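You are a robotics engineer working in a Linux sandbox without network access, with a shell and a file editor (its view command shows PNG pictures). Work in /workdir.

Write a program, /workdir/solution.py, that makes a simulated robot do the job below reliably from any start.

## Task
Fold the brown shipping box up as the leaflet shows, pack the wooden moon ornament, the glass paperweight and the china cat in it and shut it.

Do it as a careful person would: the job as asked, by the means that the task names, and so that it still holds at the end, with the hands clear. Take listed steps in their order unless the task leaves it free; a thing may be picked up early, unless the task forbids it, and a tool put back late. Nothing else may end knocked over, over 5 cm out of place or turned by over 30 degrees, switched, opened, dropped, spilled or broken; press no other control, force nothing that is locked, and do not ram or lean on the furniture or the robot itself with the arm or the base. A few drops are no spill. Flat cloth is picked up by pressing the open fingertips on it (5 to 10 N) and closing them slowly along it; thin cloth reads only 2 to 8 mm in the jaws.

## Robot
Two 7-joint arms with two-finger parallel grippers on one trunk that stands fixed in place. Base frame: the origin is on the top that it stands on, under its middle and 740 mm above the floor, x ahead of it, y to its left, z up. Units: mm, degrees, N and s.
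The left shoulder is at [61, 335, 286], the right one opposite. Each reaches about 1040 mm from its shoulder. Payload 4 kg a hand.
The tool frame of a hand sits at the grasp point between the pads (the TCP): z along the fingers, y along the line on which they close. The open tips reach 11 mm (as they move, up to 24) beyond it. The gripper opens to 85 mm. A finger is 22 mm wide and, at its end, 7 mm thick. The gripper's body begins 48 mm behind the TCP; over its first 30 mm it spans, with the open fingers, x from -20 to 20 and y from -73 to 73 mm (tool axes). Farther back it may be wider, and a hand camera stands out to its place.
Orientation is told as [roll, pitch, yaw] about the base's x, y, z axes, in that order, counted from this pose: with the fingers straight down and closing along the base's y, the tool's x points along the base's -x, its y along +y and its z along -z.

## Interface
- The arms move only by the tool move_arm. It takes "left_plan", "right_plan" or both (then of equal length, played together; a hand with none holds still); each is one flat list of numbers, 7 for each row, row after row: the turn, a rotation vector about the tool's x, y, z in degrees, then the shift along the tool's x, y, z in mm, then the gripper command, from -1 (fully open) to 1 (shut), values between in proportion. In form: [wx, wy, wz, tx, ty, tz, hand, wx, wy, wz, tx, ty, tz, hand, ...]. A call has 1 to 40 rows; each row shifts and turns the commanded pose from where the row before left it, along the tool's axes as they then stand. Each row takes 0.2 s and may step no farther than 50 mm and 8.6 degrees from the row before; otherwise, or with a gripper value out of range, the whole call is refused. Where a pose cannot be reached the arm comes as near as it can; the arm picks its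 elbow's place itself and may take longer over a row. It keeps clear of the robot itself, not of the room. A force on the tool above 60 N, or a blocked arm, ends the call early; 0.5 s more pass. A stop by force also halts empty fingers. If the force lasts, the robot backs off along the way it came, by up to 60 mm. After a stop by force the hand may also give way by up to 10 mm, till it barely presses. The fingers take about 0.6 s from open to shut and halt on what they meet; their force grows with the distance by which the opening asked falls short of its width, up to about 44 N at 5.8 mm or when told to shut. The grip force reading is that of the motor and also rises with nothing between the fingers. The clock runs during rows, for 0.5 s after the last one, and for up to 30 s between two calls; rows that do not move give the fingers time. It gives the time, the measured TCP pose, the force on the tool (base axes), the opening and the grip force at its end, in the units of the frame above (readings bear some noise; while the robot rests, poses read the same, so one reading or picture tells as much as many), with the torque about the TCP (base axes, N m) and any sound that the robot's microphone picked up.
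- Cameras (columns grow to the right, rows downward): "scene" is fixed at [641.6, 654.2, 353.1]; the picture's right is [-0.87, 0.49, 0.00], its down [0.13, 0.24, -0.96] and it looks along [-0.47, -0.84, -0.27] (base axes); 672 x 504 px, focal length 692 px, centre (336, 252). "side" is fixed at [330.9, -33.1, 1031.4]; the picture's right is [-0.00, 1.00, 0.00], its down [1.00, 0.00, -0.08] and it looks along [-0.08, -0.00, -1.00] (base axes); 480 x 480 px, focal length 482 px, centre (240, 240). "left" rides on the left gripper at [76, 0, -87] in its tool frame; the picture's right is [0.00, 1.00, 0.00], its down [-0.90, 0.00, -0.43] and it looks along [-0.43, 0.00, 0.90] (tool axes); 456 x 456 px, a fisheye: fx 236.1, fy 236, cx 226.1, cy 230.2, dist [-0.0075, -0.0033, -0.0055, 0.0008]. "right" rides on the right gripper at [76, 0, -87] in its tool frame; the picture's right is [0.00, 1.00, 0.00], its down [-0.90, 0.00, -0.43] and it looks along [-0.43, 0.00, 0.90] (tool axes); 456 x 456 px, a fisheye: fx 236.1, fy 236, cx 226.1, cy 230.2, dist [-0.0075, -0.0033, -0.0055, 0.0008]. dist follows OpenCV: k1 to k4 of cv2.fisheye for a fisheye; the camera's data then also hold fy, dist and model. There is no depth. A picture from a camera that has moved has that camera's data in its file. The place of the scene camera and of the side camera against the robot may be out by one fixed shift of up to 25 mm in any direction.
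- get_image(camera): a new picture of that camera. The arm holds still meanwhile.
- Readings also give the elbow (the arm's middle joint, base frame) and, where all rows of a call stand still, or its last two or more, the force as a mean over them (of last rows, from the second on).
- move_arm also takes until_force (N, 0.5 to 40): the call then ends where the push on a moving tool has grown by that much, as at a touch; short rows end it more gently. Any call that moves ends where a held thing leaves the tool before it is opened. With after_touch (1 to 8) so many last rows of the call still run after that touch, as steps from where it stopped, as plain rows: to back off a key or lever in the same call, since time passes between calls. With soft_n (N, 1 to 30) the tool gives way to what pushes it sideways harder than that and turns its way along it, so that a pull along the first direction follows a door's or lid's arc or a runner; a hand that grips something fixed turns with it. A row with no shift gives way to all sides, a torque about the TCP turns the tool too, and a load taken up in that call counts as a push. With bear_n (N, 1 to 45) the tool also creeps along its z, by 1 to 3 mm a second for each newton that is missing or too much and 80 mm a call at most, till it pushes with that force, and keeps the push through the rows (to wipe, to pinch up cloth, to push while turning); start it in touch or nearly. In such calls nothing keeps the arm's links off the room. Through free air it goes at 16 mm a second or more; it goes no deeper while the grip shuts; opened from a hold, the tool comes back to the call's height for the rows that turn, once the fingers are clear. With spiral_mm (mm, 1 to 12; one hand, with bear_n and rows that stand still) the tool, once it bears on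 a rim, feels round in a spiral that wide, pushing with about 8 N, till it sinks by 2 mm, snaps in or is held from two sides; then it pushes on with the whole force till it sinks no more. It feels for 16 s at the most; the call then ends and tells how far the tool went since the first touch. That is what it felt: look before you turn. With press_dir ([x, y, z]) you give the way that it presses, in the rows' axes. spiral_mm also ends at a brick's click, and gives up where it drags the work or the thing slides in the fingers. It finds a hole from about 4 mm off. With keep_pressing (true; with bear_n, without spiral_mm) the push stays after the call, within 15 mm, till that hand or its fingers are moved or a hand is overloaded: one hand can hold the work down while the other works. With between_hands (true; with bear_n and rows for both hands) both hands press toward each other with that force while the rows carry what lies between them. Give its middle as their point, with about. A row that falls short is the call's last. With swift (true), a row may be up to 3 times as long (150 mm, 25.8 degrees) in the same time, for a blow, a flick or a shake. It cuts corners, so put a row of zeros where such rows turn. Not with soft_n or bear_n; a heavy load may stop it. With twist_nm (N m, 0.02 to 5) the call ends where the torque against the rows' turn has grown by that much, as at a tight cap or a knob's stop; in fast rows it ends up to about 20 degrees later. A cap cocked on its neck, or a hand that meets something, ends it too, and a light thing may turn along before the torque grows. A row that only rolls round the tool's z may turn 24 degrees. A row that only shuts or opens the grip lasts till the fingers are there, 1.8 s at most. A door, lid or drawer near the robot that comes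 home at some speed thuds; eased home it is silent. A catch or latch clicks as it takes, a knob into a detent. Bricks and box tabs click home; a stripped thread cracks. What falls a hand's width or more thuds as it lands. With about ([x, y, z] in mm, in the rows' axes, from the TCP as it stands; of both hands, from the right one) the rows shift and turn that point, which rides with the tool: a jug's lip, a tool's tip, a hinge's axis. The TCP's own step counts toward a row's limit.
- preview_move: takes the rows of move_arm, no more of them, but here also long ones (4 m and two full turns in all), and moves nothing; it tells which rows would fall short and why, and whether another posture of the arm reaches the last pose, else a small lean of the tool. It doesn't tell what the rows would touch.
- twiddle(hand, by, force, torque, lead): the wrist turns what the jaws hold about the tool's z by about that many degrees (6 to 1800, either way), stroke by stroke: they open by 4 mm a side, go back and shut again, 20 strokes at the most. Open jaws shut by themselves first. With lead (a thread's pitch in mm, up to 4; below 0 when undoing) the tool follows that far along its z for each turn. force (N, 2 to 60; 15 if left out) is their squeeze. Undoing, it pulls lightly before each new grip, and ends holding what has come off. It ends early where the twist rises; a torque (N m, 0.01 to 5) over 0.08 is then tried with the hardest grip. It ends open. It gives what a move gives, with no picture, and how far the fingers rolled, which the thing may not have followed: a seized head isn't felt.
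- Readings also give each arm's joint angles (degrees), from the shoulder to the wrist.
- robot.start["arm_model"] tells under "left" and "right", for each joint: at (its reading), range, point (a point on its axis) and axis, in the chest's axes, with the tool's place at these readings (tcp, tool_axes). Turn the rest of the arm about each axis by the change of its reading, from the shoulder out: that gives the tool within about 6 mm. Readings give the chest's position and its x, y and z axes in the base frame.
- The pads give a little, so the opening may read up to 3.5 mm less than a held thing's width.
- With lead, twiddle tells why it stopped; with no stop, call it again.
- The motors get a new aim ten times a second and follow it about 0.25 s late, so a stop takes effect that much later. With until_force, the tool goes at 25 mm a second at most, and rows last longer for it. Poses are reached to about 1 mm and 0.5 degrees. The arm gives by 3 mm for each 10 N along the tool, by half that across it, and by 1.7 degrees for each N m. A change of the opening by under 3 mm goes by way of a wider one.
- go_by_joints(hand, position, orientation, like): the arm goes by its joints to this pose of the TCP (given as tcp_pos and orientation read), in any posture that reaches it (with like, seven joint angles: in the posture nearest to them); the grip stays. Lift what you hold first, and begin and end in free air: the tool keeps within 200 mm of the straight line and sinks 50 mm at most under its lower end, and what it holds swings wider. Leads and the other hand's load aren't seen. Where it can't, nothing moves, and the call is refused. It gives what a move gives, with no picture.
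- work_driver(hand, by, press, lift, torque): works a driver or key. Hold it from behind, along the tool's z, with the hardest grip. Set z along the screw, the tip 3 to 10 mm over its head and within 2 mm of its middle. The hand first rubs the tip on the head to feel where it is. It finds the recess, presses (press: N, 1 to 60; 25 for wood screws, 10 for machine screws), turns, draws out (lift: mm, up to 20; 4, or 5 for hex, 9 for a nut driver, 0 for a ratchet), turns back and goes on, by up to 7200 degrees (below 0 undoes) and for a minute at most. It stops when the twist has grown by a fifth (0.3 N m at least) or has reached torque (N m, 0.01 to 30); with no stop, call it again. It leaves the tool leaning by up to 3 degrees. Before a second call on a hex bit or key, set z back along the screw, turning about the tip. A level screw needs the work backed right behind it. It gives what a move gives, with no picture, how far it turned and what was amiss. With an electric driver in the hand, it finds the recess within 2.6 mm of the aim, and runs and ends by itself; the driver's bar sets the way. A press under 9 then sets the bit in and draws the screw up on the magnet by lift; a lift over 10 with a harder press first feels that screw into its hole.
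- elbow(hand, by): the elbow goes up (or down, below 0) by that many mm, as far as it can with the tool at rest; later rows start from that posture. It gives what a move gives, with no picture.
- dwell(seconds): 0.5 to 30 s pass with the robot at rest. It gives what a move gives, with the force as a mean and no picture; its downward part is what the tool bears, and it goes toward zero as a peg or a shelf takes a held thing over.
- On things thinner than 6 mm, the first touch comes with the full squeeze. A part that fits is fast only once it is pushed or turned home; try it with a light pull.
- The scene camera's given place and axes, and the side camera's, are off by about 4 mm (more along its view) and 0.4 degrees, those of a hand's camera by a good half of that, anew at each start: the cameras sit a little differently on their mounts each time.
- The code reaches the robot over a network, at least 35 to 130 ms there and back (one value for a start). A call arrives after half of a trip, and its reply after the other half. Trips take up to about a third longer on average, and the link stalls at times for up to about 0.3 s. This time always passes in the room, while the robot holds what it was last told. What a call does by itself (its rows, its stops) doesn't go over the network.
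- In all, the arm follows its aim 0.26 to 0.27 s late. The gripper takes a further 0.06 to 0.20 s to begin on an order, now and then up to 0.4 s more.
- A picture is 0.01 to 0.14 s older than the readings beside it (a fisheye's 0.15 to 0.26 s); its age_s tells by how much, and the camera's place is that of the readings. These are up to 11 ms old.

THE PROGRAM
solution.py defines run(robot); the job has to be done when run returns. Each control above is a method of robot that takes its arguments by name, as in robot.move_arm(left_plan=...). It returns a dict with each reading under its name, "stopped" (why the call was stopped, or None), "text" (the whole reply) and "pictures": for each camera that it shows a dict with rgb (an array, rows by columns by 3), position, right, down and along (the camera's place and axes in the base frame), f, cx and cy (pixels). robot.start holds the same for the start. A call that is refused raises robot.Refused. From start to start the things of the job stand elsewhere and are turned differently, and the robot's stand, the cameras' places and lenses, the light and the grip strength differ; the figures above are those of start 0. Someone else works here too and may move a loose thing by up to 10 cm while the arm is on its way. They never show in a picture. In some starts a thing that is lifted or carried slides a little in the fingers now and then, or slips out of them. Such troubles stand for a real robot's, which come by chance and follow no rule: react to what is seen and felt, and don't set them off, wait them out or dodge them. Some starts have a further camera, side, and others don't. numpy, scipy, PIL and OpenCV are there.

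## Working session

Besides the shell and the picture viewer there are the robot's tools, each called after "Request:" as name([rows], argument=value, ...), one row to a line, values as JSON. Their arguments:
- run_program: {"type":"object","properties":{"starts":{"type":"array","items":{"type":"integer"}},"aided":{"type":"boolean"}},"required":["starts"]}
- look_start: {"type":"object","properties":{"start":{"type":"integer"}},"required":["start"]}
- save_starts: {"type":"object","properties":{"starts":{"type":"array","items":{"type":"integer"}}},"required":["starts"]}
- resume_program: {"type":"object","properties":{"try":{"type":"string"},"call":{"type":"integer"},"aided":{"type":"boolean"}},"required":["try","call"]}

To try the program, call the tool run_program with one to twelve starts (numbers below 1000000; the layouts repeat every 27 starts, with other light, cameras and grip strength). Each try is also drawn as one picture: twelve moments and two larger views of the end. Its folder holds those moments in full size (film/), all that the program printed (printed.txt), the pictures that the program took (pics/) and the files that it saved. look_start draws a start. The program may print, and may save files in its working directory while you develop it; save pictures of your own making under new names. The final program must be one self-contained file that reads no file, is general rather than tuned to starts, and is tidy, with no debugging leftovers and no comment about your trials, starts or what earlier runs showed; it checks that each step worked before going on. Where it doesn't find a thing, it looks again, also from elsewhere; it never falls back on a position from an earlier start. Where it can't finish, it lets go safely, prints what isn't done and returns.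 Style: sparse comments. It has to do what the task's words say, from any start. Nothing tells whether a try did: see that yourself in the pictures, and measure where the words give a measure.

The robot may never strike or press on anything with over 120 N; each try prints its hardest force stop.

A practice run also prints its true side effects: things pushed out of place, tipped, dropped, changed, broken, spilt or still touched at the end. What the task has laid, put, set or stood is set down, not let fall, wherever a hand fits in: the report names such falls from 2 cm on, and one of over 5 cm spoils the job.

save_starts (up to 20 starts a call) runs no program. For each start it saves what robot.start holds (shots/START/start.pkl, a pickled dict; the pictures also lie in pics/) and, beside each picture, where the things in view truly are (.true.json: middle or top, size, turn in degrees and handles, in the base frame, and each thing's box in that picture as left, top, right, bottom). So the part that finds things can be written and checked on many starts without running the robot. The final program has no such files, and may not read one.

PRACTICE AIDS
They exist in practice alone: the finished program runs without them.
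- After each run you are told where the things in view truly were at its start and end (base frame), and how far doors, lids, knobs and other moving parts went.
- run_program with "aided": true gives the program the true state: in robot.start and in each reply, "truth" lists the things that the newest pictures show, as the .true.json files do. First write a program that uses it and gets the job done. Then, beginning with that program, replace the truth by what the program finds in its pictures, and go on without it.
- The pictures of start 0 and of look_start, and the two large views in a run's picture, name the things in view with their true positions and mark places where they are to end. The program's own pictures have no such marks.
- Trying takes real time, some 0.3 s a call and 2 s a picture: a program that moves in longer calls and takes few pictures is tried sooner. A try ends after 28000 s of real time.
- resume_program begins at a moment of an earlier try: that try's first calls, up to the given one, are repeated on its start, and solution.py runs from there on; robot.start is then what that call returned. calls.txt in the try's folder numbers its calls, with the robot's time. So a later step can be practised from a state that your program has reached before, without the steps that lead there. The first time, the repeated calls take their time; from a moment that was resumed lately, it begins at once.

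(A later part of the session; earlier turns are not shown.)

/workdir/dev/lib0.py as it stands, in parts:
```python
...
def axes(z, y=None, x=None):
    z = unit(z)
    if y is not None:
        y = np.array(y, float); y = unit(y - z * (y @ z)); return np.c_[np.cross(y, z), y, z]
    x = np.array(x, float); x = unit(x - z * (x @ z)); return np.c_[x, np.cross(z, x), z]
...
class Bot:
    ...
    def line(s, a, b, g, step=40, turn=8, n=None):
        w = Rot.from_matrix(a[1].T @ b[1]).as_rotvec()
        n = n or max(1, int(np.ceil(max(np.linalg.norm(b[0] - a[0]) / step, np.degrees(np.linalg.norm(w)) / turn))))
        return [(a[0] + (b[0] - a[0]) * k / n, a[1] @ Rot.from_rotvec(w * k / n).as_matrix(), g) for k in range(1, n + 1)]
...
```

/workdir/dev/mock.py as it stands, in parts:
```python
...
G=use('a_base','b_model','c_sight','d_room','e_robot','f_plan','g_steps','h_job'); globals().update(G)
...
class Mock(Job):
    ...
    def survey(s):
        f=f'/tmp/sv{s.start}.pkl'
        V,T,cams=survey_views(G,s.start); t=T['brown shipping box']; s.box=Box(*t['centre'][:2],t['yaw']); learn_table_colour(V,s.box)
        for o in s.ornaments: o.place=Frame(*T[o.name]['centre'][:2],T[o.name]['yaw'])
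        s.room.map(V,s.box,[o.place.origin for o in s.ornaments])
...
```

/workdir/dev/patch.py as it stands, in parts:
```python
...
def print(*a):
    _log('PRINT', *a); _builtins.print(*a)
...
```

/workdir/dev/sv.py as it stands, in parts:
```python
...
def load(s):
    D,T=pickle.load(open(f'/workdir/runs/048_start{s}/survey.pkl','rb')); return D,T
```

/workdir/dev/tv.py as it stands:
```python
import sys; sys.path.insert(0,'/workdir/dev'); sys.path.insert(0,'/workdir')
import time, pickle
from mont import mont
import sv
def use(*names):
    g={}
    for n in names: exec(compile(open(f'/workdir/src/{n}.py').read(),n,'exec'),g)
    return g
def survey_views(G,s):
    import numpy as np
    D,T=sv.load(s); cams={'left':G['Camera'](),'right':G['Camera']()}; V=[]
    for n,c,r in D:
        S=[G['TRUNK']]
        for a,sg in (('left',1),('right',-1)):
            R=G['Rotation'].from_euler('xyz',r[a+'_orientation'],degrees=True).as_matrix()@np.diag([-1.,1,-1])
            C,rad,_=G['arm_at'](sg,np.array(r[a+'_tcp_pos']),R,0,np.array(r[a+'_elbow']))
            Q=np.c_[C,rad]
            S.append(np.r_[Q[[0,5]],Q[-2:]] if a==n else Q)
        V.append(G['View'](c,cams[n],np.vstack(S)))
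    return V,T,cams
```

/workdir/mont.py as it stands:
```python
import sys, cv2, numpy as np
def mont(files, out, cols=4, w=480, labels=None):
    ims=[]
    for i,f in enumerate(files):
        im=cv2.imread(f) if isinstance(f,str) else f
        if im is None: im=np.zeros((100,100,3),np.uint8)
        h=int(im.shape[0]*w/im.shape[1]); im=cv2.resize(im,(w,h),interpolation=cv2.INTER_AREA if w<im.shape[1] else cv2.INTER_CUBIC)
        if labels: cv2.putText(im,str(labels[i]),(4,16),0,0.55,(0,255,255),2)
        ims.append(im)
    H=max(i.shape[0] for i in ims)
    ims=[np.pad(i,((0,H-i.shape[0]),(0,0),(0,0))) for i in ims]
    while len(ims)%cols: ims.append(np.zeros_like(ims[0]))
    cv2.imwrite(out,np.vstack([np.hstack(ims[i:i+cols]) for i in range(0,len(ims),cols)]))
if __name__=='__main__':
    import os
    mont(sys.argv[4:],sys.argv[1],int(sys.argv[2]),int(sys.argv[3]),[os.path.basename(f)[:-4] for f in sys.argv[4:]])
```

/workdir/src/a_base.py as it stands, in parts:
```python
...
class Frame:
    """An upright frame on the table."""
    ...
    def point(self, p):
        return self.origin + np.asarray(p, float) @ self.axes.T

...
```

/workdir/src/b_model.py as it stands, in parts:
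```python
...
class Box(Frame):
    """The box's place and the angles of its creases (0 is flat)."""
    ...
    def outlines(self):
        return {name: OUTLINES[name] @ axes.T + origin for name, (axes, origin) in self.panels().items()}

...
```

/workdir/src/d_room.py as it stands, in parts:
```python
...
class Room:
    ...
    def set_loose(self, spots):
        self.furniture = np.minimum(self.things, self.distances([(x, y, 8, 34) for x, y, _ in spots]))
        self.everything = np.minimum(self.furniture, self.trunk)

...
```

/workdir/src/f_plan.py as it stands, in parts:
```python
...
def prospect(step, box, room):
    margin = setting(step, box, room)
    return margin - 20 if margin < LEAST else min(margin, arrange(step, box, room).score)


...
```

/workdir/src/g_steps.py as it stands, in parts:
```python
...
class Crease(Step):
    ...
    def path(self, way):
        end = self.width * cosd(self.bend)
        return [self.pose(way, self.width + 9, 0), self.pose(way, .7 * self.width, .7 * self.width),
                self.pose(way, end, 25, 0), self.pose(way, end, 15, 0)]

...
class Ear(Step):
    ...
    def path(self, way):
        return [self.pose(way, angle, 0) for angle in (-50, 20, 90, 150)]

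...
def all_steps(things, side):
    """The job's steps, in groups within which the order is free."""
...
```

Request:
run_program(starts=[40,48], aided=true)

```text
start 40: the program ran to its end; ended at 387 s after 219 calls; force stops 0; side effects: none; picture: runs/049_start40/film.png
truly, at the start (base frame, mm): brown shipping box middle [225.0, -194.0, 2.0], turned -10.0 degrees; wooden moon ornament middle [220.0, 197.0, 14.0], turned -29.0 degrees; brown shipping box inside top [225.0, -193.0, 3.0], turned -10.0 degrees; glass paperweight middle [215.0, 316.0, 16.0], turned 15.0 degrees; china cat middle [309.0, 184.0, 14.0], turned 172.0 degrees; brown shipping box right back ear middle [361.0, -117.0, 2.0], turned to 0.0 degrees (shut 90.0, open 0.0); brown shipping box right lid wing middle [368.0, -20.0, 2.0], turned to 0.0 degrees (shut 90.0, open 0.0); brown shipping box right side middle [345.0, -215.0, 2.0], turned to 0.0 degrees (shut 90.0, open 0.0); brown shipping box back wall middle [241.0, -96.0, 2.0], turned to -0.0 degrees (shut 90.0, open 0.0); brown shipping box lid middle [257.0, -4.0, 2.0], turned to -0.0 degrees (shut 90.0, open 0.0); brown shipping box right front ear middle [328.0, -315.0, 2.0], turned to -0.0 degrees (shut 90.0, open 0.0); brown shipping box lid flap middle [272.0, 85.0, 2.0], turned to 0.0 degrees (shut 90.0, open 0.0); small dome middle [265.0, 495.0, 26.0], turned 90.0 degrees; model tree middle [185.0, 420.0, 22.0], turned 90.0 degrees; brown shipping box front wall middle [208.0, -292.0, 2.0], turned to -0.0 degrees (shut 90.0, open 0.0); brown shipping box wall top middle [204.0, -318.0, 2.0], turned to -0.0 degrees (shut 90.0, open 0.0)
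truly, at the end (base frame, mm): brown shipping box middle [279.0, -89.0, 2.0], turned -65.0 degrees; wooden moon ornament middle [220.0, 197.0, 14.0], turned -29.0 degrees; brown shipping box inside top [281.0, -89.0, 4.0], turned -65.0 degrees; glass paperweight middle [215.0, 316.0, 16.0], turned 15.0 degrees; china cat middle [333.0, 218.0, 14.0], turned -179.0 degrees; brown shipping box right side middle [322.0, -180.0, 24.0], turned to 87.6 degrees (shut 90.0, open 0.0); brown shipping box right back ear middle [378.0, -125.0, 25.0], turned to 87.4 degrees (shut 90.0, open 0.0); brown shipping box left back ear middle [316.0, 53.0, 25.0], turned to -33.3 degrees (shut 90.0, open 0.0); brown shipping box right front ear middle [242.0, -236.0, 23.0], turned to -34.9 degrees (shut 90.0, open 0.0); brown shipping box left lid wing middle [409.0, 95.0, 1.0], turned to 0.2 degrees (shut 90.0, open 0.0); brown shipping box back wall middle [369.0, -47.0, 2.0], turned to -0.6 degrees (shut 90.0, open 0.0); brown shipping box left side middle [237.0, 0.0, 26.0], turned to 90.1 degrees (shut 90.0, open 0.0); brown shipping box front wall middle [189.0, -132.0, 2.0], turned to 0.2 degrees (shut 90.0, open 0.0); brown shipping box wall top middle [166.0, -143.0, 2.0], turned to -0.2 degrees (shut 90.0, open 0.0); brown shipping box inner wall middle [143.0, -154.0, 2.0], turned to 0.3 degrees (shut 90.0, open 0.0); brown shipping box left front ear middle [142.0, -27.0, 26.0], turned to -33.2 degrees (shut 90.0, open 0.0)
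truly, parts that move: brown shipping box right back ear turns from 90 (shut) to 0 (open) degrees: 0 at the start, -64.7 to 152.7 on the way, 87.4 at the end; brown shipping box right lid wing turns from 90 (shut) to 0 (open) degrees: 0 at the start, 0 to 0 on the way, 0 at the end; brown shipping box right side turns from 90 (shut) to 0 (open) degrees: 0 at the start, 0 to 156.4 on the way, 87.6 at the end; brown shipping box back wall turns from 90 (shut) to 0 (open) degrees: -0 at the start, -1.2 to 0.5 on the way, -0.6 at the end; brown shipping box lid turns from 90 (shut) to 0 (open) degrees: -0 at the start, -0.8 to 0.5 on the way, -0.8 at the end; brown shipping box right front ear turns from 90 (shut) to 0 (open) degrees: -0 at the start, -64.7 to -0 on the way, -34.9 at the end; brown shipping box lid flap turns from 90 (shut) to 0 (open) degrees: 0 at the start, 0 to 0 on the way, -0 at the end; brown shipping box front wall turns from 90 (shut) to 0 (open) degrees: -0 at the start, -0.2 to 0.2 on the way, 0.2 at the end
While folding the left front ear in: the hand felt nothing where it should have.
While folding the left back ear in: the hand felt nothing where it should have.
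While folding the left back ear in: the hand felt nothing where it should have.
While folding the left back ear in: the hand felt nothing where it should have.
While folding the left back ear in: the hand felt nothing where it should have.
Stopped, as repeated tries failed. Not done: folding the right front ear in, folding the left front ear in, folding the left back ear in, raising the front, locking the front, creasing the right wing, creasing the left wing, creasing the flap, raising the back, packing the china cat, packing the wooden moon ornament, packing the glass paperweight, creasing the lid, tucking the wings in, shutting the lid.

start 48: the program ran to its end; ended at 212 s after 122 calls; force stops 0; side effects: none; picture: runs/049_start48/film.png
truly, at the start (base frame, mm): brown shipping box middle [199.0, 119.0, 2.0], turned -34.0 degrees; wooden moon ornament middle [104.0, 557.0, 14.0], turned 116.0 degrees; brown shipping box inside top [200.0, 121.0, 3.0], turned -34.0 degrees; glass paperweight middle [249.0, 530.0, 16.0], turned -83.0 degrees; china cat middle [314.0, 630.0, 14.0], turned 141.0 degrees; brown shipping box right side middle [300.0, 52.0, 2.0], turned to 0.0 degrees (shut 90.0, open 0.0); brown shipping box right back ear middle [355.0, 134.0, 2.0], turned to 0.0 degrees (shut 90.0, open 0.0); brown shipping box right front ear middle [244.0, -33.0, 2.0], turned to -0.0 degrees (shut 90.0, open 0.0); brown shipping box right lid wing middle [400.0, 221.0, 2.0], turned to 0.0 degrees (shut 90.0, open 0.0); wide tower middle [105.0, 820.0, 47.0], turned 90.0 degrees; brown shipping box back wall middle [254.0, 202.0, 2.0], turned to -0.0 degrees (shut 90.0, open 0.0); model tree middle [185.0, 820.0, 22.0], turned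 90.0 degrees; brown shipping box front wall middle [144.0, 37.0, 2.0], turned to -0.0 degrees (shut 90.0, open 0.0); brown shipping box wall top middle [130.0, 15.0, 2.0], turned to -0.0 degrees (shut 90.0, open 0.0); brown shipping box lid middle [306.0, 280.0, 2.0], turned to -0.0 degrees (shut 90.0, open 0.0); brown shipping box inner wall middle [116.0, -6.0, 2.0], turned to 0.0 degrees (shut 90.0, open 0.0)
truly, at the end (base frame, mm): brown shipping box middle [196.0, 121.0, 2.0], turned -34.0 degrees; wooden moon ornament middle [104.0, 557.0, 14.0], turned 116.0 degrees; brown shipping box inside top [197.0, 123.0, 3.0], turned -34.0 degrees; glass paperweight middle [249.0, 530.0, 16.0], turned -83.0 degrees; china cat middle [314.0, 630.0, 14.0], turned 141.0 degrees; brown shipping box right back ear middle [345.0, 135.0, 22.0], turned to -33.4 degrees (shut 90.0, open 0.0); brown shipping box right side middle [281.0, 65.0, 24.0], turned to 81.4 degrees (shut 90.0, open 0.0); brown shipping box right lid wing middle [398.0, 222.0, 2.0], turned to -0.0 degrees (shut 90.0, open 0.0); brown shipping box back wall middle [251.0, 204.0, 2.0], turned to 0.0 degrees (shut 90.0, open 0.0); brown shipping box lid middle [304.0, 282.0, 2.0], turned to -0.0 degrees (shut 90.0, open 0.0); brown shipping box right front ear middle [240.0, -25.0, 21.0], turned to -33.3 degrees (shut 90.0, open 0.0); brown shipping box lid flap middle [354.0, 357.0, 2.0], turned to -0.0 degrees (shut 90.0, open 0.0); brown shipping box left back ear middle [150.0, 271.0, 2.0], turned to 0.3 degrees (shut 90.0, open 0.0); brown shipping box left lid wing middle [213.0, 347.0, 2.0], turned to -0.0 degrees (shut 90.0, open 0.0); brown shipping box front wall middle [141.0, 39.0, 2.0],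 turned to 0.0 degrees (shut 90.0, open 0.0); brown shipping box left side middle [95.0, 189.0, 2.0], turned to 0.2 degrees (shut 90.0, open 0.0)
truly, parts that move: brown shipping box right side turns from 90 (shut) to 0 (open) degrees: 0 at the start, 0 to 155.2 on the way, 81.4 at the end; brown shipping box right back ear turns from 90 (shut) to 0 (open) degrees: 0 at the start, -61 to 0.1 on the way, -33.4 at the end; brown shipping box right front ear turns from 90 (shut) to 0 (open) degrees: -0 at the start, -61.1 to -0 on the way, -33.3 at the end; brown shipping box right lid wing turns from 90 (shut) to 0 (open) degrees: 0 at the start, 0 to 0 on the way, -0 at the end; brown shipping box back wall turns from 90 (shut) to 0 (open) degrees: -0 at the start, -0 to 0.1 on the way, 0 at the end; brown shipping box front wall turns from 90 (shut) to 0 (open) degrees: -0 at the start, -0 to -0 on the way, 0 at the end; brown shipping box wall top turns from 90 (shut) to 0 (open) degrees: -0 at the start, -0 to -0 on the way, -0 at the end; brown shipping box lid turns from 90 (shut) to 0 (open) degrees: -0 at the start, -0.1 to -0 on the way, -0 at the end
Stopped, as repeated tries failed. Not done: folding the right side up, folding the left side up, folding the right front ear in, folding the left front ear in, folding the right back ear in, folding the left back ear in, raising the front, locking the front, creasing the right wing, creasing the left wing, creasing the flap, raising the back, packing the china cat, packing the wooden moon ornament, packing the glass paperweight, creasing the lid, tucking the wings in, shutting the lid.
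```

```bash
cd /workdir; cut -c1-260 runs/049_start40/log.txt | head -120; echo; cut -c1-260 runs/049_start48/log.txt | head -60
```

```text
#20 36s survey box=[226 -197 350.4] front=375 things=([310 182 0],[220 198 54],[215 317 18]) true=((309,184,14),(220,197,14),(215,316,16)) TRUE [225 -194 -10.0]
#20 36s place place=(280,-75,282) promise=20.3 score=-0.37 step=folding the left side up 
#20 36s slide place=(280,-75,282) share=1 plan={score=20.8 margin=25.0 side=1 work={spot=(0,0) turn=0 lean=0} help={spot=0}} 
#26 71s locate box=[224 -196 350.3] share=0.99 TRUE [225 -194 -10.0]
#34 87s locate box=[245 -100 329.2] share=0.98 TRUE [245 -99 -31.0]
#34 87s slide place=(280,-75,282) share=1 plan={score=24.4 margin=25.0 side=1 work={spot=(0,0) turn=270 lean=0} help={spot=0}} 
#39 94s locate box=[245 -100 329.2] share=0.98 TRUE [245 -99 -31.0]
#47 107s locate box=[254 -91 326.2] share=0.99 TRUE [254 -90 -34.0]
#47 107s slide place=(280,-75,282) share=1 plan={score=24.5 margin=25.0 side=1 work={spot=(0,0) turn=270 lean=0} help={spot=0}} 
#51 112s locate box=[254 -92 326.1] share=0.98 TRUE [254 -90 -34.0]
#59 126s locate box=[261 -86 323.6] share=0.99 TRUE [261 -84 -37.0]
#59 126s slide place=(280,-75,282) share=1 plan={score=24.5 margin=25.0 side=1 work={spot=(0,0) turn=270 lean=0} help={spot=0}} 
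#64 131s locate box=[261 -85 323.5] share=1.00 TRUE [261 -84 -37.0]
#72 145s locate box=[266 -82 321.6] share=1.00 TRUE [266 -81 -39.0]
#72 145s slide place=(280,-75,282) share=1 plan={score=24.5 margin=25.0 side=1 work={spot=(0,0) turn=270 lean=0} help={spot=0}} 
#77 151s locate box=[266 -82 321.5] share=0.99 TRUE [266 -81 -39.0]
#85 164s locate box=[270 -81 319.6] share=1.00 TRUE [270 -79 -40.0]
#85 164s slide place=(280,-75,282) share=1 plan={score=24.5 margin=25.0 side=1 work={spot=(0,0) turn=270 lean=0} help={spot=0}} 
#90 170s locate box=[270 -80 319.6] share=0.99 TRUE [270 -79 -40.0]
#98 183s locate box=[274 -79 318.2] share=1.00 TRUE [273 -78 -42.0]
#98 183s plan step=folding the left side up plan={score=17.7 margin=25.0 side=1 work={along=0 yaw=180 tilt=0} help={spot=(60,45) yaw=90 lean=(0,20)}} 
#104 191s locate box=[273 -79 318.3] share=0.99 TRUE [273 -78 -42.0]
#109 197s locate box=[273 -79 318.4] share=0.99 TRUE [273 -78 -42.0]
#112 203s edge beyond=-1.1 give=11.9 ground=0.08 force=19.7 
#122 224s locate box=[281 -84 321.3 LS=91] share=0.81 TRUE [281 -82 -39.0 LS=91 LFE=-33 LBE=-33]
#122 224s choose scores=(-235,-6892,-6901,-7418,-7798,-7948,-7762,-7232,-6316,-5186,-3612,-1848,0,-1404,-2614,-3322,-3975) 
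#122 224s locate box=[281 -84 321.3 LS=91] share=0.81 TRUE [281 -82 -39.0 LS=91 LFE=-33 LBE=-33]
#122 224s DONE folding the left side up [281 -84 321.3 LS=91] TRUE [281 -82 -39.0 LS=91 LFE=-33 LBE=-33]
#122 224s place place=(280,-90,295) promise=20.6 score=-64 step=folding the right side up 
#122 224s slide place=(280,-90,295) share=1 plan={score=23.2 margin=25.0 side=1 work={spot=(-99,0) turn=180 lean=0} help={spot=0}} 
#127 244s locate box=[282 -83 321.2 LS=95] share=0.89 TRUE [281 -82 -39.0 LS=91 LFE=-33 LBE=-33]
#135 257s locate box=[280 -90 294.8 LS=91] share=0.89 TRUE [280 -89 -65.0 LS=90 LFE=-33 LBE=-33]
#135 257s plan step=folding the right side up plan={score=20.6 margin=25.0 side=-1 work={along=0 yaw=0 tilt=12} help={spot=(-60,0) yaw=270 lean=(0,0)}} 
#140 266s locate box=[280 -89 294.9 LS=92] share=0.93 TRUE [280 -89 -65.0 LS=90 LFE=-33 LBE=-33]
#145 272s locate box=[280 -89 294.9 LS=92] share=0.90 TRUE [280 -89 -65.0 LS=90 LFE=-33 LBE=-33]
#148 278s edge beyond=-0.83 give=12.2 ground=0.81 force=26.3 
#158 298s locate box=[280 -90 295.0 RS=92 LS=92] share=0.79 TRUE [280 -90 -65.0 RS=92 LS=90 RFE=-35 LFE=-33 RBE=-35 LBE=-33]
#158 298s choose scores=(-41,-6502,-6414,-5968,-5357,-4392,-3413,-2394,-1475,-1076,-884,-459,0,-397,-1119,-1834,-2324) 
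#158 298s locate box=[280 -90 295.0 RS=92 LS=92] share=0.79 TRUE [280 -90 -65.0 RS=92 LS=90 RFE=-35 LFE=-33 RBE=-35 LBE=-33]
#158 298s DONE folding the right side up [280 -90 295.0 RS=92 LS=92] TRUE [280 -90 -65.0 RS=92 LS=90 RFE=-35 LFE=-33 RBE=-35 LBE=-33]
#158 298s plan step=folding the right back ear in plan={score=20.5 margin=25.0 side=-1 work={yaw=0 lean=(-10,10)} help={spot=(0,-150) yaw=270 lean=(0,0)}} 
#164 303s locate box=[280 -90 294.9 RS=93 LS=92] share=0.78 TRUE [280 -90 -65.0 RS=92 LS=90 RFE=-35 LFE=-33 RBE=-35 LBE=-33]
#169 309s locate box=[280 -91 294.9 RS=93 LS=92] share=0.81 TRUE [280 -90 -65.0 RS=92 LS=90 RFE=-35 LFE=-33 RBE=-35 LBE=-33]
#178 325s locate box=[279 -90 295.5 RS=91 LS=92 RBE=90] share=0.67 TRUE [279 -89 -65.0 RS=88 LS=90 RFE=-35 LFE=-33 RBE=88 LBE=-33 BW=-1]
#178 325s choose scores=(0,-296,-187,-205,-273,-244,-96,-80,-70,-60,-50,-40,-30,-20,-10,-0,-10,-20) 
#178 325s locate box=[279 -90 295.5 RS=90 LS=92 RBE=90] share=0.68 TRUE [279 -89 -65.0 RS=88 LS=90 RFE=-35 LFE=-33 RBE=88 LBE=-33 BW=-1]
#178 325s DONE folding the right back ear in [279 -90 295.5 RS=90 LS=92 RBE=90] TRUE [279 -89 -65.0 RS=88 LS=90 RFE=-35 LFE=-33 RBE=88 LBE=-33 BW=-1]
#178 325s plan step=folding the left front ear in plan={score=19.3 margin=25.0 side=1 work={yaw=0 lean=(14,0)} help={spot=(0,220) yaw=0 lean=(0,0)}} 
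#182 331s locate box=[278 -91 295.4 RS=86 LS=91 RBE=90] share=0.83 TRUE [279 -89 -65.0 RS=88 LS=90 RFE=-35 LFE=-33 RBE=88 LBE=-33 BW=-1]
#184 336s PRINT While folding the left front ear in: the hand felt nothing where it should have.
#187 338s locate box=[277 -91 295.4 RS=85 LS=91 RBE=90] share=0.82 TRUE [279 -89 -65.0 RS=88 LS=90 RFE=-35 LFE=-33 RBE=88 LBE=-33 LID=-1]
#187 338s choose scores=(-1358,-670,0,-61,-816,-1337,-1358,-1089,-976,-973,-954,-956,-962,-968,-958,-954,-946,-937) 
#187 338s locate box=[277 -91 295.3 RS=85 LS=91 LFE=-35 RBE=90] share=0.89 TRUE [279 -89 -65.0 RS=88 LS=90 RFE=-35 LFE=-33 RBE=88 LBE=-33 LID=-1]
#187 338s FAILED folding the left front ear in [277 -91 295.3 RS=85 LS=91 LFE=-35 RBE=90] TRUE [279 -89 -65.0 RS=88 LS=90 RFE=-35 LFE=-33 RBE=88 LBE=-33 LID=-1]
#187 338s plan step=folding the left back ear in plan={score=19.3 margin=25.0 side=1 work={yaw=270 lean=(10,-10)} help={spot=(0,220) yaw=0 lean=(0,0)}} 
#191 344s locate box=[278 -91 295.4 RS=86 LS=91 LFE=-34 RBE=89] share=0.91 TRUE [279 -89 -65.0 RS=88 LS=90 RFE=-35 LFE=-33 RBE=88 LBE=-33 LID=-1]
#193 349s PRINT While folding the left back ear in: the hand felt nothing where it should have.
#196 351s locate box=[278 -91 295.4 RS=86 LS=92 LFE=-33 RBE=87] share=0.90 TRUE [279 -89 -65.0 RS=88 LS=90 RFE=-35 LFE=-33 RBE=87 LBE=-33 LID=-1]
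#196 351s choose scores=(-1200,-1029,-358,0,-566,-1002,-1200,-1287,-1330,-1386,-1452,-1525,-1536,-1546,-1556,-1566,-1576,-1586) 
#196 351s locate box=[278 -91 295.4 RS=86 LS=92 LFE=-33 RBE=87 LBE=-32] share=0.96 TRUE [279 -89 -65.0 RS=88 LS=90 RFE=-35 LFE=-33 RBE=87 LBE=-33 LID=-1]
#196 351s FAILED folding the left back ear in [278 -91 295.4 RS=86 LS=92 LFE=-33 RBE=87 LBE=-32] TRUE [279 -89 -65.0 RS=88 LS=90 RFE=-35 LFE=-33 RBE=87 LBE=-33 LID=-1]
#196 351s plan step=folding the left back ear in plan={score=20.6 margin=25.0 side=1 work={yaw=270 lean=(10,-10)} help={spot=(0,220) yaw=0 lean=(0,0)}} 
#198 351s locate box=[278 -91 295.4 RS=86 LS=92 LFE=-33 RBE=87 LBE=-32] share=0.95 TRUE [279 -89 -65.0 RS=88 LS=90 RFE=-35 LFE=-33 RBE=87 LBE=-33 LID=-1]
#200 358s PRINT While folding the left back ear in: the hand felt nothing where it should have.
#203 360s locate box=[277 -91 295.4 RS=86 LS=92 LFE=-32 RBE=86 LBE=-32] share=0.93 TRUE [279 -89 -65.0 RS=88 LS=90 RFE=-35 LFE=-33 RBE=87 LBE=-33 BW=-1 LID=-1]
#203 360s choose scores=(0,-1113,-448,-89,-688,-1174,-1389,-1469,-1505,-1560,-1615,-1687,-1697,-1707,-1717,-1727,-1737,-1747) 
#203 360s locate box=[277 -91 295.4 RS=86 LS=92 LFE=-32 RBE=86 LBE=-32] share=0.93 TRUE [279 -89 -65.0 RS=88 LS=90 RFE=-35 LFE=-33 RBE=87 LBE=-33 BW=-1 LID=-1]
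#203 360s FAILED folding the left back ear in [277 -91 295.4 RS=86 LS=92 LFE=-32 RBE=86 LBE=-32] TRUE [279 -89 -65.0 RS=88 LS=90 RFE=-35 LFE=-33 RBE=87 LBE=-33 BW=-1 LID=-1]
#203 360s plan step=folding the left back ear in plan={score=20.6 margin=25.0 side=1 work={yaw=270 lean=(10,-10)} help={spot=(0,220) yaw=0 lean=(0,0)}} 
#205 360s locate box=[277 -91 295.3 RS=86 LS=92 LFE=-32 RBE=86 LBE=-32] share=0.94 TRUE [279 -89 -65.0 RS=88 LS=90 RFE=-35 LFE=-33 RBE=87 LBE=-33 BW=-1 LID=-1]
#207 368s PRINT While folding the left back ear in: the hand felt nothing where it should have.
#210 369s locate box=[277 -91 295.4 RS=86 LS=91 LFE=-32 RBE=86 LBE=-32] share=0.88 TRUE [279 -89 -65.0 tilt=1 RS=88 LS=90 RFE=-35 LFE=-33 RBE=87 LBE=-33 BW=-1 LID=-1]
#210 369s choose scores=(0,-1083,-425,-39,-646,-1103,-1335,-1417,-1456,-1506,-1580,-1643,-1653,-1663,-1673,-1683,-1693,-1703) 
#210 369s locate box=[277 -91 295.4 RS=86 LS=91 LFE=-32 RBE=86 LBE=-31] share=0.87 TRUE [279 -89 -65.0 tilt=1 RS=88 LS=90 RFE=-35 LFE=-33 RBE=87 LBE=-33 BW=-1 LID=-1]
#210 369s FAILED folding the left back ear in [277 -91 295.4 RS=86 LS=91 LFE=-32 RBE=86 LBE=-31] TRUE [279 -89 -65.0 tilt=1 RS=88 LS=90 RFE=-35 LFE=-33 RBE=87 LBE=-33 BW=-1 LID=-1]
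#210 369s plan step=folding the left back ear in plan={score=20.6 margin=25.0 side=1 work={yaw=270 lean=(10,-10)} help={spot=(0,220) yaw=0 lean=(0,0)}} 
#212 369s locate box=[277 -91 295.4 RS=86 LS=91 LFE=-33 RBE=86 LBE=-31] share=0.88 TRUE [279 -89 -65.0 tilt=1 RS=88 LS=90 RFE=-35 LFE=-33 RBE=87 LBE=-33 BW=-1 LID=-1]
#214 377s PRINT While folding the left back ear in: the hand felt nothing where it should have.
#217 379s locate box=[278 -91 295.4 RS=86 LS=92 LFE=-32 RBE=86 LBE=-32] share=0.96 TRUE [279 -89 -65.0 RS=88 LS=90 RFE=-35 LFE=-33 RBE=87 LBE=-33 LID=-1]
#217 379s choose scores=(0,-1082,-402,-140,-732,-1199,-1414,-1495,-1532,-1575,-1638,-1704,-1714,-1724,-1734,-1744,-1754,-1764) 
#217 379s locate box=[278 -91 295.3 RS=86 LS=92 LFE=-32 RBE=86 LBE=-32] share=0.97 TRUE [279 -89 -65.0 RS=88 LS=90 RFE=-35 LFE=-33 RBE=87 LBE=-33 LID=-1]
#217 379s FAILED folding the left back ear in [278 -91 295.3 RS=86 LS=92 LFE=-32 RBE=86 LBE=-32] TRUE [279 -89 -65.0 RS=88 LS=90 RFE=-35 LFE=-33 RBE=87 LBE=-33 LID=-1]
#217 379s PRINT Stopped, as repeated tries failed. Not done: folding the right front ear in, folding the left front ear in, folding the left back ear in, raising the front, locking the front, creasing the right wing, creasing the left wing, creasing the flap, 
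#219 387s END TRUE [279 -89 -65.0 RS=88 LS=90 RFE=-35 LFE=-33 RBE=87 LBE=-33 LID=-1] cpu 106

#19 34s survey box=[198 119 326.4] front=395 things=([312 631 140],[106 560 30],[248 532 12]) true=((314,630,14),(104,557,14),(249,530,16)) TRUE [199 119 -34.0]
#19 34s plan step=folding the right side up plan={score=17.8 margin=25.0 side=-1 work={along=0 yaw=0 tilt=0} help={spot=(-60,0) yaw=180 lean=(-0,-20)}} 
#25 54s locate box=[198 119 326.4] share=0.99 TRUE [199 119 -34.0]
#30 59s locate box=[199 120 326.4] share=0.90 TRUE [199 119 -34.0]
#34 66s edge beyond=-2.8 give=14.9 ground=-0.02 force=21.5 
#44 87s locate box=[196 121 326.2 RS=87] share=0.93 TRUE [197 121 -34.0 RS=90 RFE=-28 RBE=-28]
#44 87s choose scores=(-54,-7301,-6853,-6120,-5068,-3836,-2461,-1230,-332,0,-49,-58,-61,-73,-83,-91,-103) 
#44 87s locate box=[196 121 326.2 RS=65] share=0.87 TRUE [197 121 -34.0 RS=90 RFE=-28 RBE=-28]
#44 87s FAILED folding the right side up [196 121 326.2 RS=65] TRUE [197 121 -34.0 RS=90 RFE=-28 RBE=-28]
#44 87s plan step=folding the right side up plan={score=22.0 margin=25.0 side=-1 work={along=0 yaw=0 tilt=0} help={spot=(-60,0) yaw=180 lean=(-0,-20)}} 
#48 90s locate box=[196 120 326.3 RS=67] share=0.91 TRUE [197 121 -34.0 RS=90 RFE=-28 RBE=-28]
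#53 96s locate box=[197 122 326.3 RS=68] share=0.80 TRUE [197 121 -34.0 RS=90 RFE=-28 RBE=-28]
#63 116s locate box=[196 120 326.2 RS=87] share=0.92 TRUE [197 121 -34.0 RS=93 RFE=-33 RBE=-33]
#63 116s choose scores=(-3,-6880,-6359,-5648,-4644,-3465,-2225,-1207,-369,-31,0,-9,-4,-15,-27,-36,-42) 
#63 116s locate box=[196 120 326.2 RS=72] share=0.89 TRUE [197 121 -34.0 RS=93 RFE=-33 RBE=-33]
#63 116s FAILED folding the right side up [196 120 326.2 RS=72] TRUE [197 121 -34.0 RS=93 RFE=-33 RBE=-33]
#63 116s plan step=folding the right side up plan={score=22.0 margin=25.0 side=-1 work={along=0 yaw=0 tilt=0} help={spot=(-60,0) yaw=180 lean=(-0,-20)}} 
#67 120s locate box=[196 120 326.3 RS=73] share=0.91 TRUE [197 121 -34.0 RS=93 RFE=-33 RBE=-33]
#72 126s locate box=[197 122 326.2 RS=72] share=0.75 TRUE [196 121 -34.0 RS=93 RFE=-33 RBE=-33]
#82 146s locate box=[195 120 326.2 RS=87] share=0.91 TRUE [196 121 -34.0 RS=93 RFE=-33 RBE=-33]
#82 146s choose scores=(-116,-7022,-6502,-5760,-4745,-3563,-2321,-1254,-406,0,-114,-120,-117,-132,-144,-152,-160) 
#82 146s locate box=[195 121 326.2 RS=65] share=0.84 TRUE [196 121 -34.0 RS=93 RFE=-33 RBE=-33]
#82 146s FAILED folding the right side up [195 121 326.2 RS=65] TRUE [196 121 -34.0 RS=93 RFE=-33 RBE=-33]
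#82 146s plan step=folding the right side up plan={score=22.0 margin=25.0 side=-1 work={along=0 yaw=0 tilt=0} help={spot=(-60,0) yaw=180 lean=(-0,-20)}} 
#86 150s locate box=[195 120 326.2 RS=67] share=0.89 TRUE [196 121 -34.0 RS=93 RFE=-33 RBE=-33]
#91 155s locate box=[197 122 326.2 RS=68] share=0.72 TRUE [196 121 -34.0 RS=93 RFE=-33 RBE=-33]
#101 175s locate box=[196 121 326.3 RS=87] share=0.94 TRUE [196 121 -34.0 RS=81 RFE=-33 RBE=-34]
#101 175s choose scores=(-155,-6029,-5532,-4830,-3923,-2940,-2026,-1156,-311,0,-170,-164,-156,-160,-168,-177,-184) 
#101 175s locate box=[196 121 326.3 RS=66] share=0.84 TRUE [196 121 -34.0 RS=81 RFE=-33 RBE=-34]
#101 175s FAILED folding the right side up [196 121 326.3 RS=66] TRUE [196 121 -34.0 RS=81 RFE=-33 RBE=-34]
#101 175s plan step=folding the right side up plan={score=22.0 margin=25.0 side=-1 work={along=0 yaw=0 tilt=0} help={spot=(-60,0) yaw=180 lean=(-0,-20)}} 
#105 179s locate box=[195 121 326.2 RS=68] share=0.93 TRUE [196 121 -34.0 RS=81 RFE=-33 RBE=-34]
#110 184s locate box=[196 122 326.2 RS=69] share=0.83 TRUE [196 121 -34.0 RS=81 RFE=-33 RBE=-34]
#120 205s locate box=[196 121 326.2 RS=87] share=0.92 TRUE [196 121 -34.0 RS=81 RFE=-33 RBE=-33]
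#120 205s choose scores=(-220,-6042,-5568,-4845,-3954,-2952,-2007,-1109,-279,0,-243,-227,-221,-228,-234,-242,-250) 
#120 205s locate box=[196 121 326.2 RS=66] share=0.84 TRUE [196 121 -34.0 RS=81 RFE=-33 RBE=-33]
#120 205s FAILED folding the right side up [196 121 326.2 RS=66] TRUE [196 121 -34.0 RS=81 RFE=-33 RBE=-33]
#120 205s PRINT Stopped, as repeated tries failed. Not done: folding the right side up, folding the left side up, folding the right front ear in, folding the left front ear in, folding the right back ear in, folding the left back ear in, raising the front, loc
#122 212s END TRUE [196 121 -34.0 RS=81 RFE=-33 RBE=-33] cpu 46
```

```bash
cd /workdir/dev; cat > plot.py <<'EOF'
import cv2, numpy as np
def plot(G,room,boxes,things=(),label='',T=None,scale=.6,ylim=760,marks=()):
    zs=room.axes[2].ravel(); h=np.where(np.asarray(room.things)<=0.1,zs,-1).max(2)
    im=np.full(h.shape+(3,),235,np.uint8); im[h>=0]=cv2.applyColorMap(np.clip(h*255/300,0,255).astype(np.uint8),cv2.COLORMAP_JET)[h>=0]
    im=cv2.resize(im,None,fx=10*scale,fy=10*scale,interpolation=0); P=lambda p:(int((p[1]+1005)*scale),int((p[0]+255)*scale))
    cv2.line(im,P((room.front,-1000)),P((room.front,1000)),(0,0,0),1)
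    for c in ((60,330),(60,-330),(0,0)): cv2.circle(im,P(c),int(48*scale),(90,90,90),-1)
    cols=[(0,80,160),(0,160,0),(200,0,200),(200,120,0),(0,0,0),(0,0,255),(120,120,0),(0,200,200)]
    for k,b in enumerate(boxes):
        for n,o in b.outlines().items():
            if k==0 or n in('floor','lid'): cv2.polylines(im,[np.array([P(p) for p in o])],True,cols[k%8],1)
        cv2.putText(im,str(k),P(b.origin),0,.5,cols[k%8],2)
    for o in things: cv2.circle(im,P(o),int(26*scale),(0,0,0),2)
    for o in marks: cv2.circle(im,P(o),2,(0,0,255),-1)
    if T and 'leaflet' in T:
        t=T['leaflet']; F=G['Frame'](*t['centre'][:2],t['yaw']); cv2.polylines(im,[np.array([P(F.point([a*210,c*96,0])) for a,c in ((1,1),(1,-1),(-1,-1),(-1,1))])],True,(255,255,255),2)
    im=im[:int(850*scale),int((1005-ylim)*scale):int((1005+ylim)*scale)].copy()
    cv2.putText(im,label,(10,25),0,.8,(255,255,255),4); cv2.putText(im,label,(10,25),0,.8,(0,0,0),2); return im
EOF
cat > t8.py <<'EOF'
from mock import *
from plot import plot
ims=[]
for st in (35,50,37,33,38,29):
    j=Mock(st); j.survey(); T=sv.load(st)[1]
    ims.append(plot(G,j.room,[j.box],[o.place.origin for o in j.ornaments],f'{st} L{st%27}',T))
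mont(ims,'/workdir/m1.png',2,900)
EOF
python3 t8.py
```

```text
(no output)
```

View /workdir/m1.png

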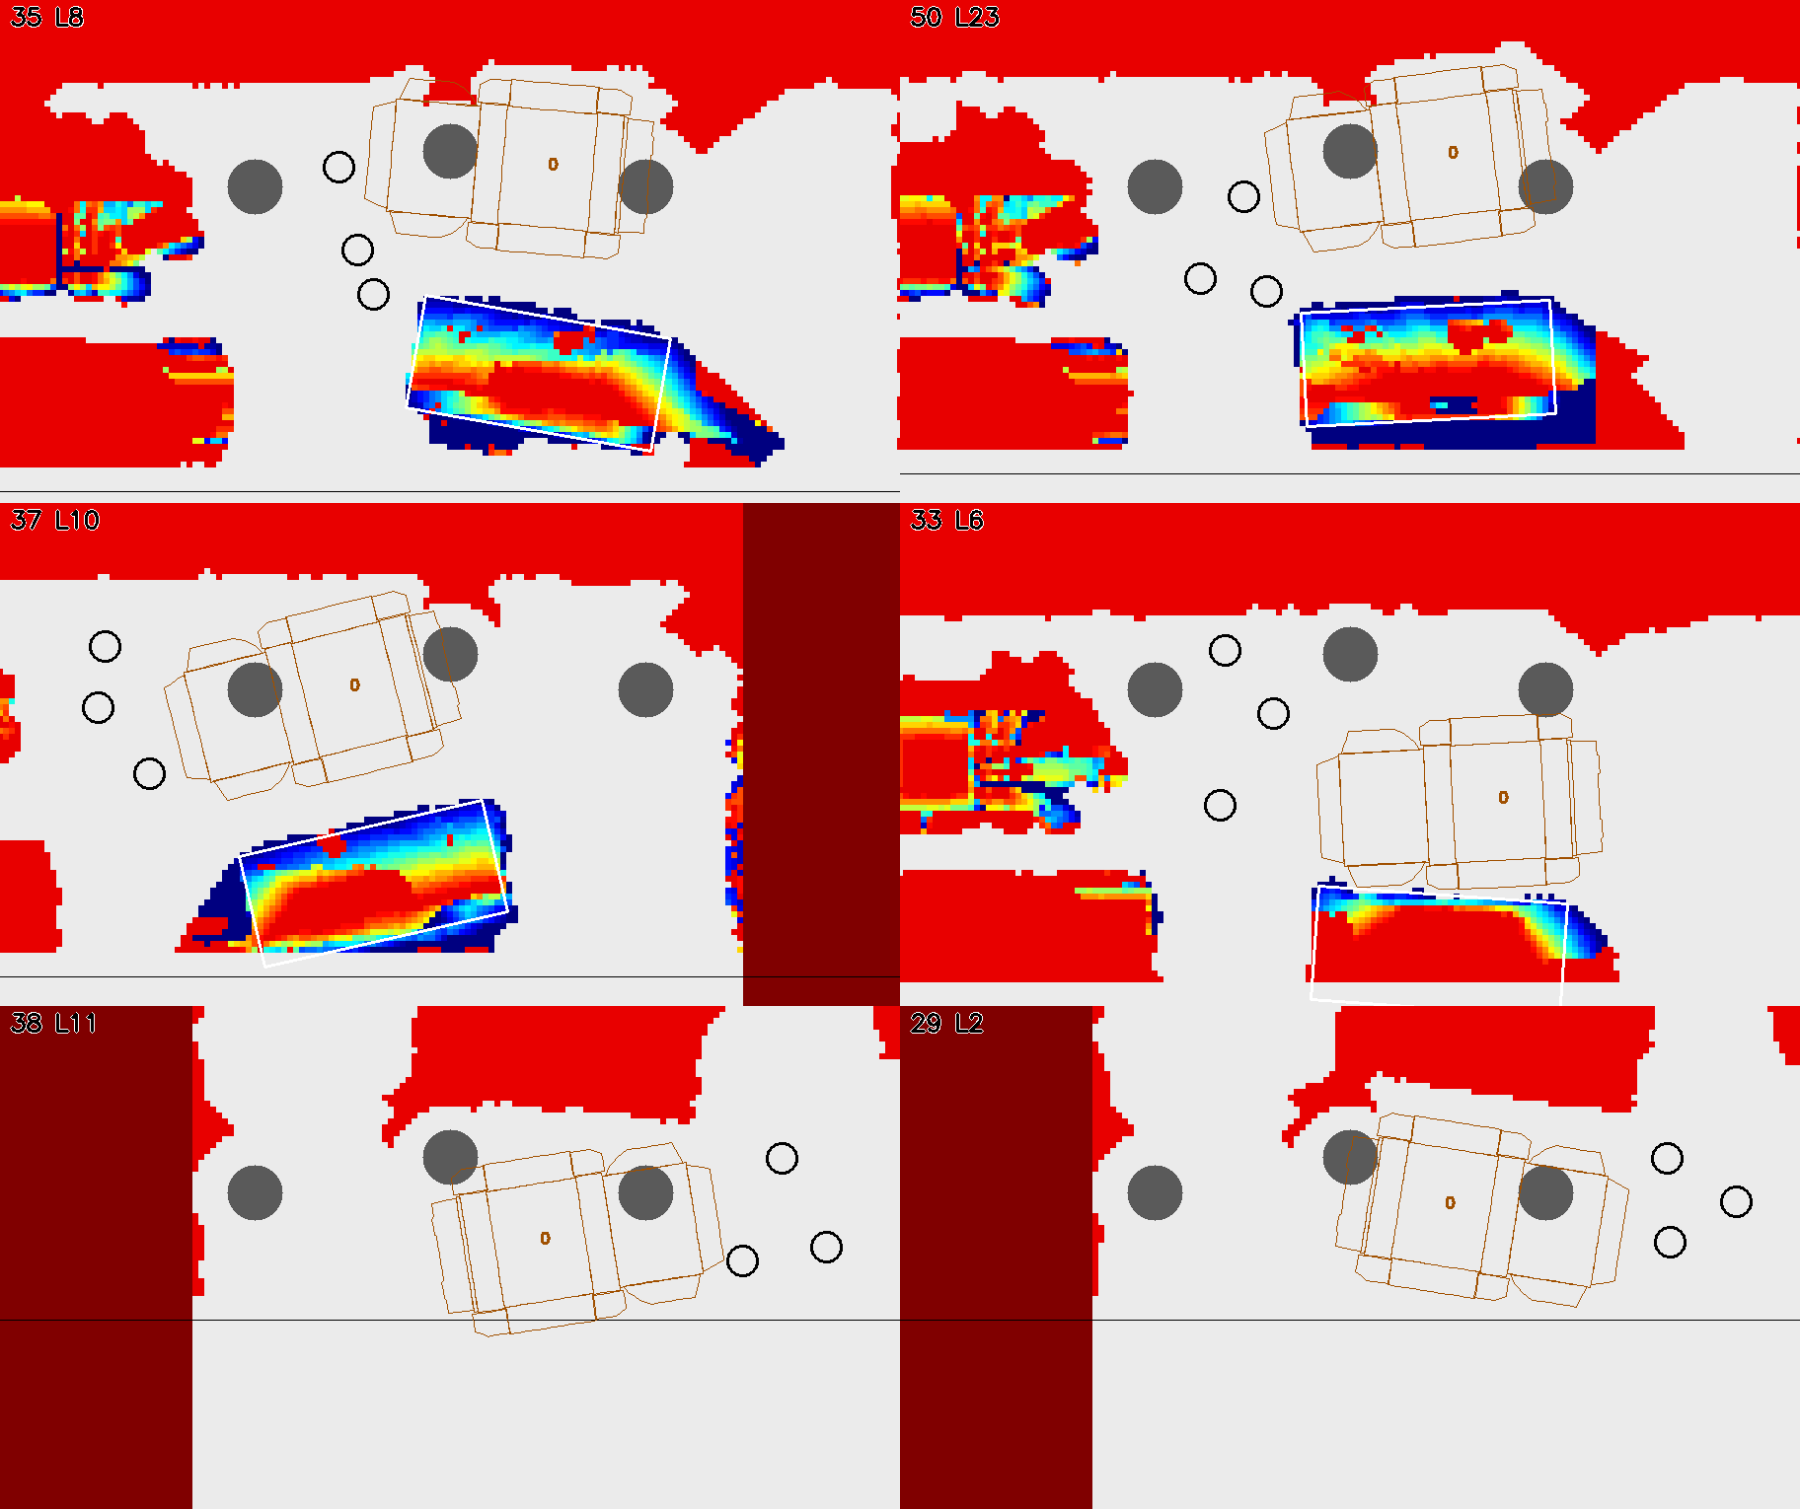

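```bash
cd /workdir/dev; cat > t9.py <<'EOF'
from mock import *
st=int(sys.argv[1]); j=Mock(st); j.survey(); T=sv.load(st)[1]; R=j.room
if len(sys.argv)>2: R.set_loose([])
steps=sum(all_steps(j.ornaments,-1),[])
P=[(x,y,a) for x in range(20,261,30) for y in range(-240,361,40) for a in range(0,360,15)]
res={}
for s in steps:
    if isinstance(s,Pack): continue
    v=[]
    for p in P:
        b=Box(*p,s.before.angles); out=np.vstack(list(b.outlines().values()))[::3] if 0 else None
        v.append(prospect(s,Frame(*p),R))
    v=np.array(v); o=v.argsort()[::-1]; res[s.name]=v
    print(f'{s.name[:30]:30s} n>10:{(v>10).sum():4d} n>0:{(v>0).sum():4d}',' '.join(f'{P[k]}={v[k]:.0f}' for k in o[:5]).replace(', ',','),flush=True)
pickle.dump((P,res),open(f'/tmp/feas{st}.pkl','wb'))
EOF
python3 t9.py 35 x > /tmp/a.txt & python3 t9.py 50 x > /tmp/b.txt; wait; cat /tmp/a.txt; echo; cat /tmp/b.txt; python3 - <<'EOF'
import sys; sys.path.insert(0,'/workdir/dev'); import sv
for s in (35,50,33,29): print(sv.load(s)[1].get('leaflet'))
EOF
```

```text
folding the right side up      n>10: 139 n>0: 888 (200,-160,330)=23 (260,-200,345)=23 (200,-120,315)=23 (260,-200,330)=23 (230,-160,330)=23
folding the left side up       n>10: 148 n>0: 892 (260,-200,165)=23 (200,-160,150)=23 (230,-200,150)=23 (200,-120,135)=23 (260,-200,150)=23
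folding the right front ear in n>10: 184 n>0: 704 (260,-240,60)=22 (260,-240,45)=21 (260,-240,30)=21 (260,-240,75)=21 (260,-240,15)=21
folding the left front ear in  n>10: 193 n>0: 727 (230,-200,270)=22 (230,-240,270)=22 (230,-240,285)=22 (260,-240,270)=22 (260,-240,255)=22
folding the right back ear in  n>10: 202 n>0: 771 (260,-200,105)=23 (260,-200,90)=22 (230,-160,255)=22 (260,-240,105)=21 (260,-160,255)=21
folding the left back ear in   n>10: 188 n>0: 719 (230,-200,225)=22 (260,-240,240)=22 (260,-200,225)=22 (260,-200,240)=22 (230,-240,240)=22
raising the front              n>10: 100 n>0: 486 (260,-240,105)=25 (260,-200,75)=25 (260,-200,90)=25 (260,-240,90)=24 (260,-240,120)=24
locking the front              n>10:  55 n>0: 421 (230,-160,255)=22 (230,-200,255)=21 (260,-200,270)=21 (230,-160,60)=20 (260,-160,75)=20
creasing the right wing        n>10:  12 n>0: 402 (260,-240,285)=19 (260,-240,45)=18 (260,-200,60)=17 (260,-240,60)=17 (20,-160,285)=17
creasing the left wing         n>10:  47 n>0: 479 (170,-120,225)=23 (140,-120,225)=22 (170,-120,210)=22 (140,-80,225)=22 (140,-160,240)=22
creasing the flap              n>10:  32 n>0: 460 (200,-160,255)=22 (170,-160,255)=22 (140,-160,255)=22 (110,-160,255)=22 (230,-160,255)=21
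raising the back               n>10:  20 n>0: 238 (260,-200,270)=22 (170,-120,240)=20 (170,-160,240)=20 (200,-160,255)=20 (260,-240,270)=17
creasing the lid               n>10:  26 n>0: 347 (200,-160,255)=24 (200,-200,255)=24 (200,-200,270)=24 (230,-200,270)=22 (260,-200,270)=21
tucking the wings in           n>10:  10 n>0:  59 (260,-200,345)=25 (230,-160,120)=16 (260,-160,135)=14 (230,-120,135)=14 (200,-160,120)=13
shutting the lid               n>10: 724 n>0:1863 (140,160,120)=25 (140,160,105)=25 (140,160,90)=25 (140,160,60)=25 (140,160,45)=25

folding the right side up      n>10: 106 n>0: 741 (260,-200,345)=23 (230,-200,330)=23 (230,-160,315)=23 (260,-200,330)=23 (200,-160,315)=22
folding the left side up       n>10: 110 n>0: 748 (260,-200,150)=23 (230,-160,135)=23 (230,-200,150)=23 (200,-160,135)=22 (260,-200,345)=22
folding the right front ear in n>10: 131 n>0: 569 (260,-240,60)=22 (260,-240,45)=21 (260,-240,30)=21 (260,-240,15)=21 (260,-240,75)=21
folding the left front ear in  n>10: 153 n>0: 630 (260,-240,255)=22 (260,-240,285)=22 (260,-240,270)=22 (230,-240,270)=22 (230,-240,285)=22
folding the right back ear in  n>10: 159 n>0: 656 (260,-240,105)=21 (260,-240,90)=21 (200,-120,285)=21 (260,-240,75)=21 (230,-200,300)=21
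folding the left back ear in   n>10: 133 n>0: 592 (230,-200,225)=22 (230,-240,240)=22 (260,-240,240)=22 (200,-240,225)=21 (230,-240,225)=21
raising the front              n>10:  73 n>0: 381 (260,-240,105)=25 (260,-240,90)=24 (230,-200,75)=24 (230,-240,105)=23 (170,-160,60)=22
locking the front              n>10:  40 n>0: 329 (230,-200,255)=21 (260,-200,255)=21 (260,-200,60)=19 (230,-200,60)=19 (260,-200,75)=18
creasing the right wing        n>10:   7 n>0: 323 (20,-160,285)=20 (260,-240,45)=18 (260,-240,60)=16 (260,-200,60)=15 (230,-240,60)=14
creasing the left wing         n>10:  35 n>0: 383 (170,-120,210)=22 (170,-160,225)=21 (140,-160,225)=21 (170,-160,240)=21 (140,-120,225)=20
creasing the flap              n>10:  20 n>0: 354 (140,-120,240)=21 (140,-80,225)=21 (110,-160,240)=20 (110,-80,225)=19 (110,-120,225)=18
raising the back               n>10:  15 n>0: 178 (140,-120,225)=21 (170,-160,240)=20 (260,-240,270)=17 (170,-120,225)=14 (110,-120,225)=14
creasing the lid               n>10:  14 n>0: 235 (200,-200,255)=24 (230,-200,255)=23 (260,-240,270)=21 (230,-240,270)=20 (200,-240,270)=20
tucking the wings in           n>10:   6 n>0:  49 (230,-160,120)=16 (260,-200,345)=15 (200,-160,120)=13 (230,-160,135)=13 (200,-160,135)=12
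shutting the lid               n>10: 622 n>0:1777 (170,-200,120)=25 (170,-200,135)=25 (170,-200,150)=25 (170,-200,165)=25 (170,-200,240)=25
{'name': 'leaflet', 'centre': [376.0, 149.0, 133.0], 'size': [420.0, 193.0, 265.0], 'yaw': -100.0, 'tilt': 0, 'foot_top_z': [0.0, 265.0]}
{'name': 'leaflet', 'centre': [359.0, 133.0, 133.0], 'size': [420.0, 193.0, 265.0], 'yaw': -87.0, 'tilt': 0, 'foot_top_z': [0.0, 265.0]}
{'name': 'leaflet', 'centre': [503.0, 151.0, 133.0], 'size': [420.0, 193.0, 265.0], 'yaw': -94.0, 'tilt': 0, 'foot_top_z': [0.0, 265.0]}
None
```

```bash
cd /workdir; python3 mont.py m2.png 2 800 shots/8/pics/000_scene.png shots/23/pics/000_scene.png runs/048_start35/film/*11* runs/048_start50/film/*11* 2>&1 | tail -1; ls runs/048_start35/film | head -20
```

```text
00_0s.png
01_0s.png
02_7s.png
03_7s.png
04_7s.png
05_14s.png
06_14s.png
07_21s.png
08_21s.png
09_21s.png
10_21s.png
11_21s.png
```

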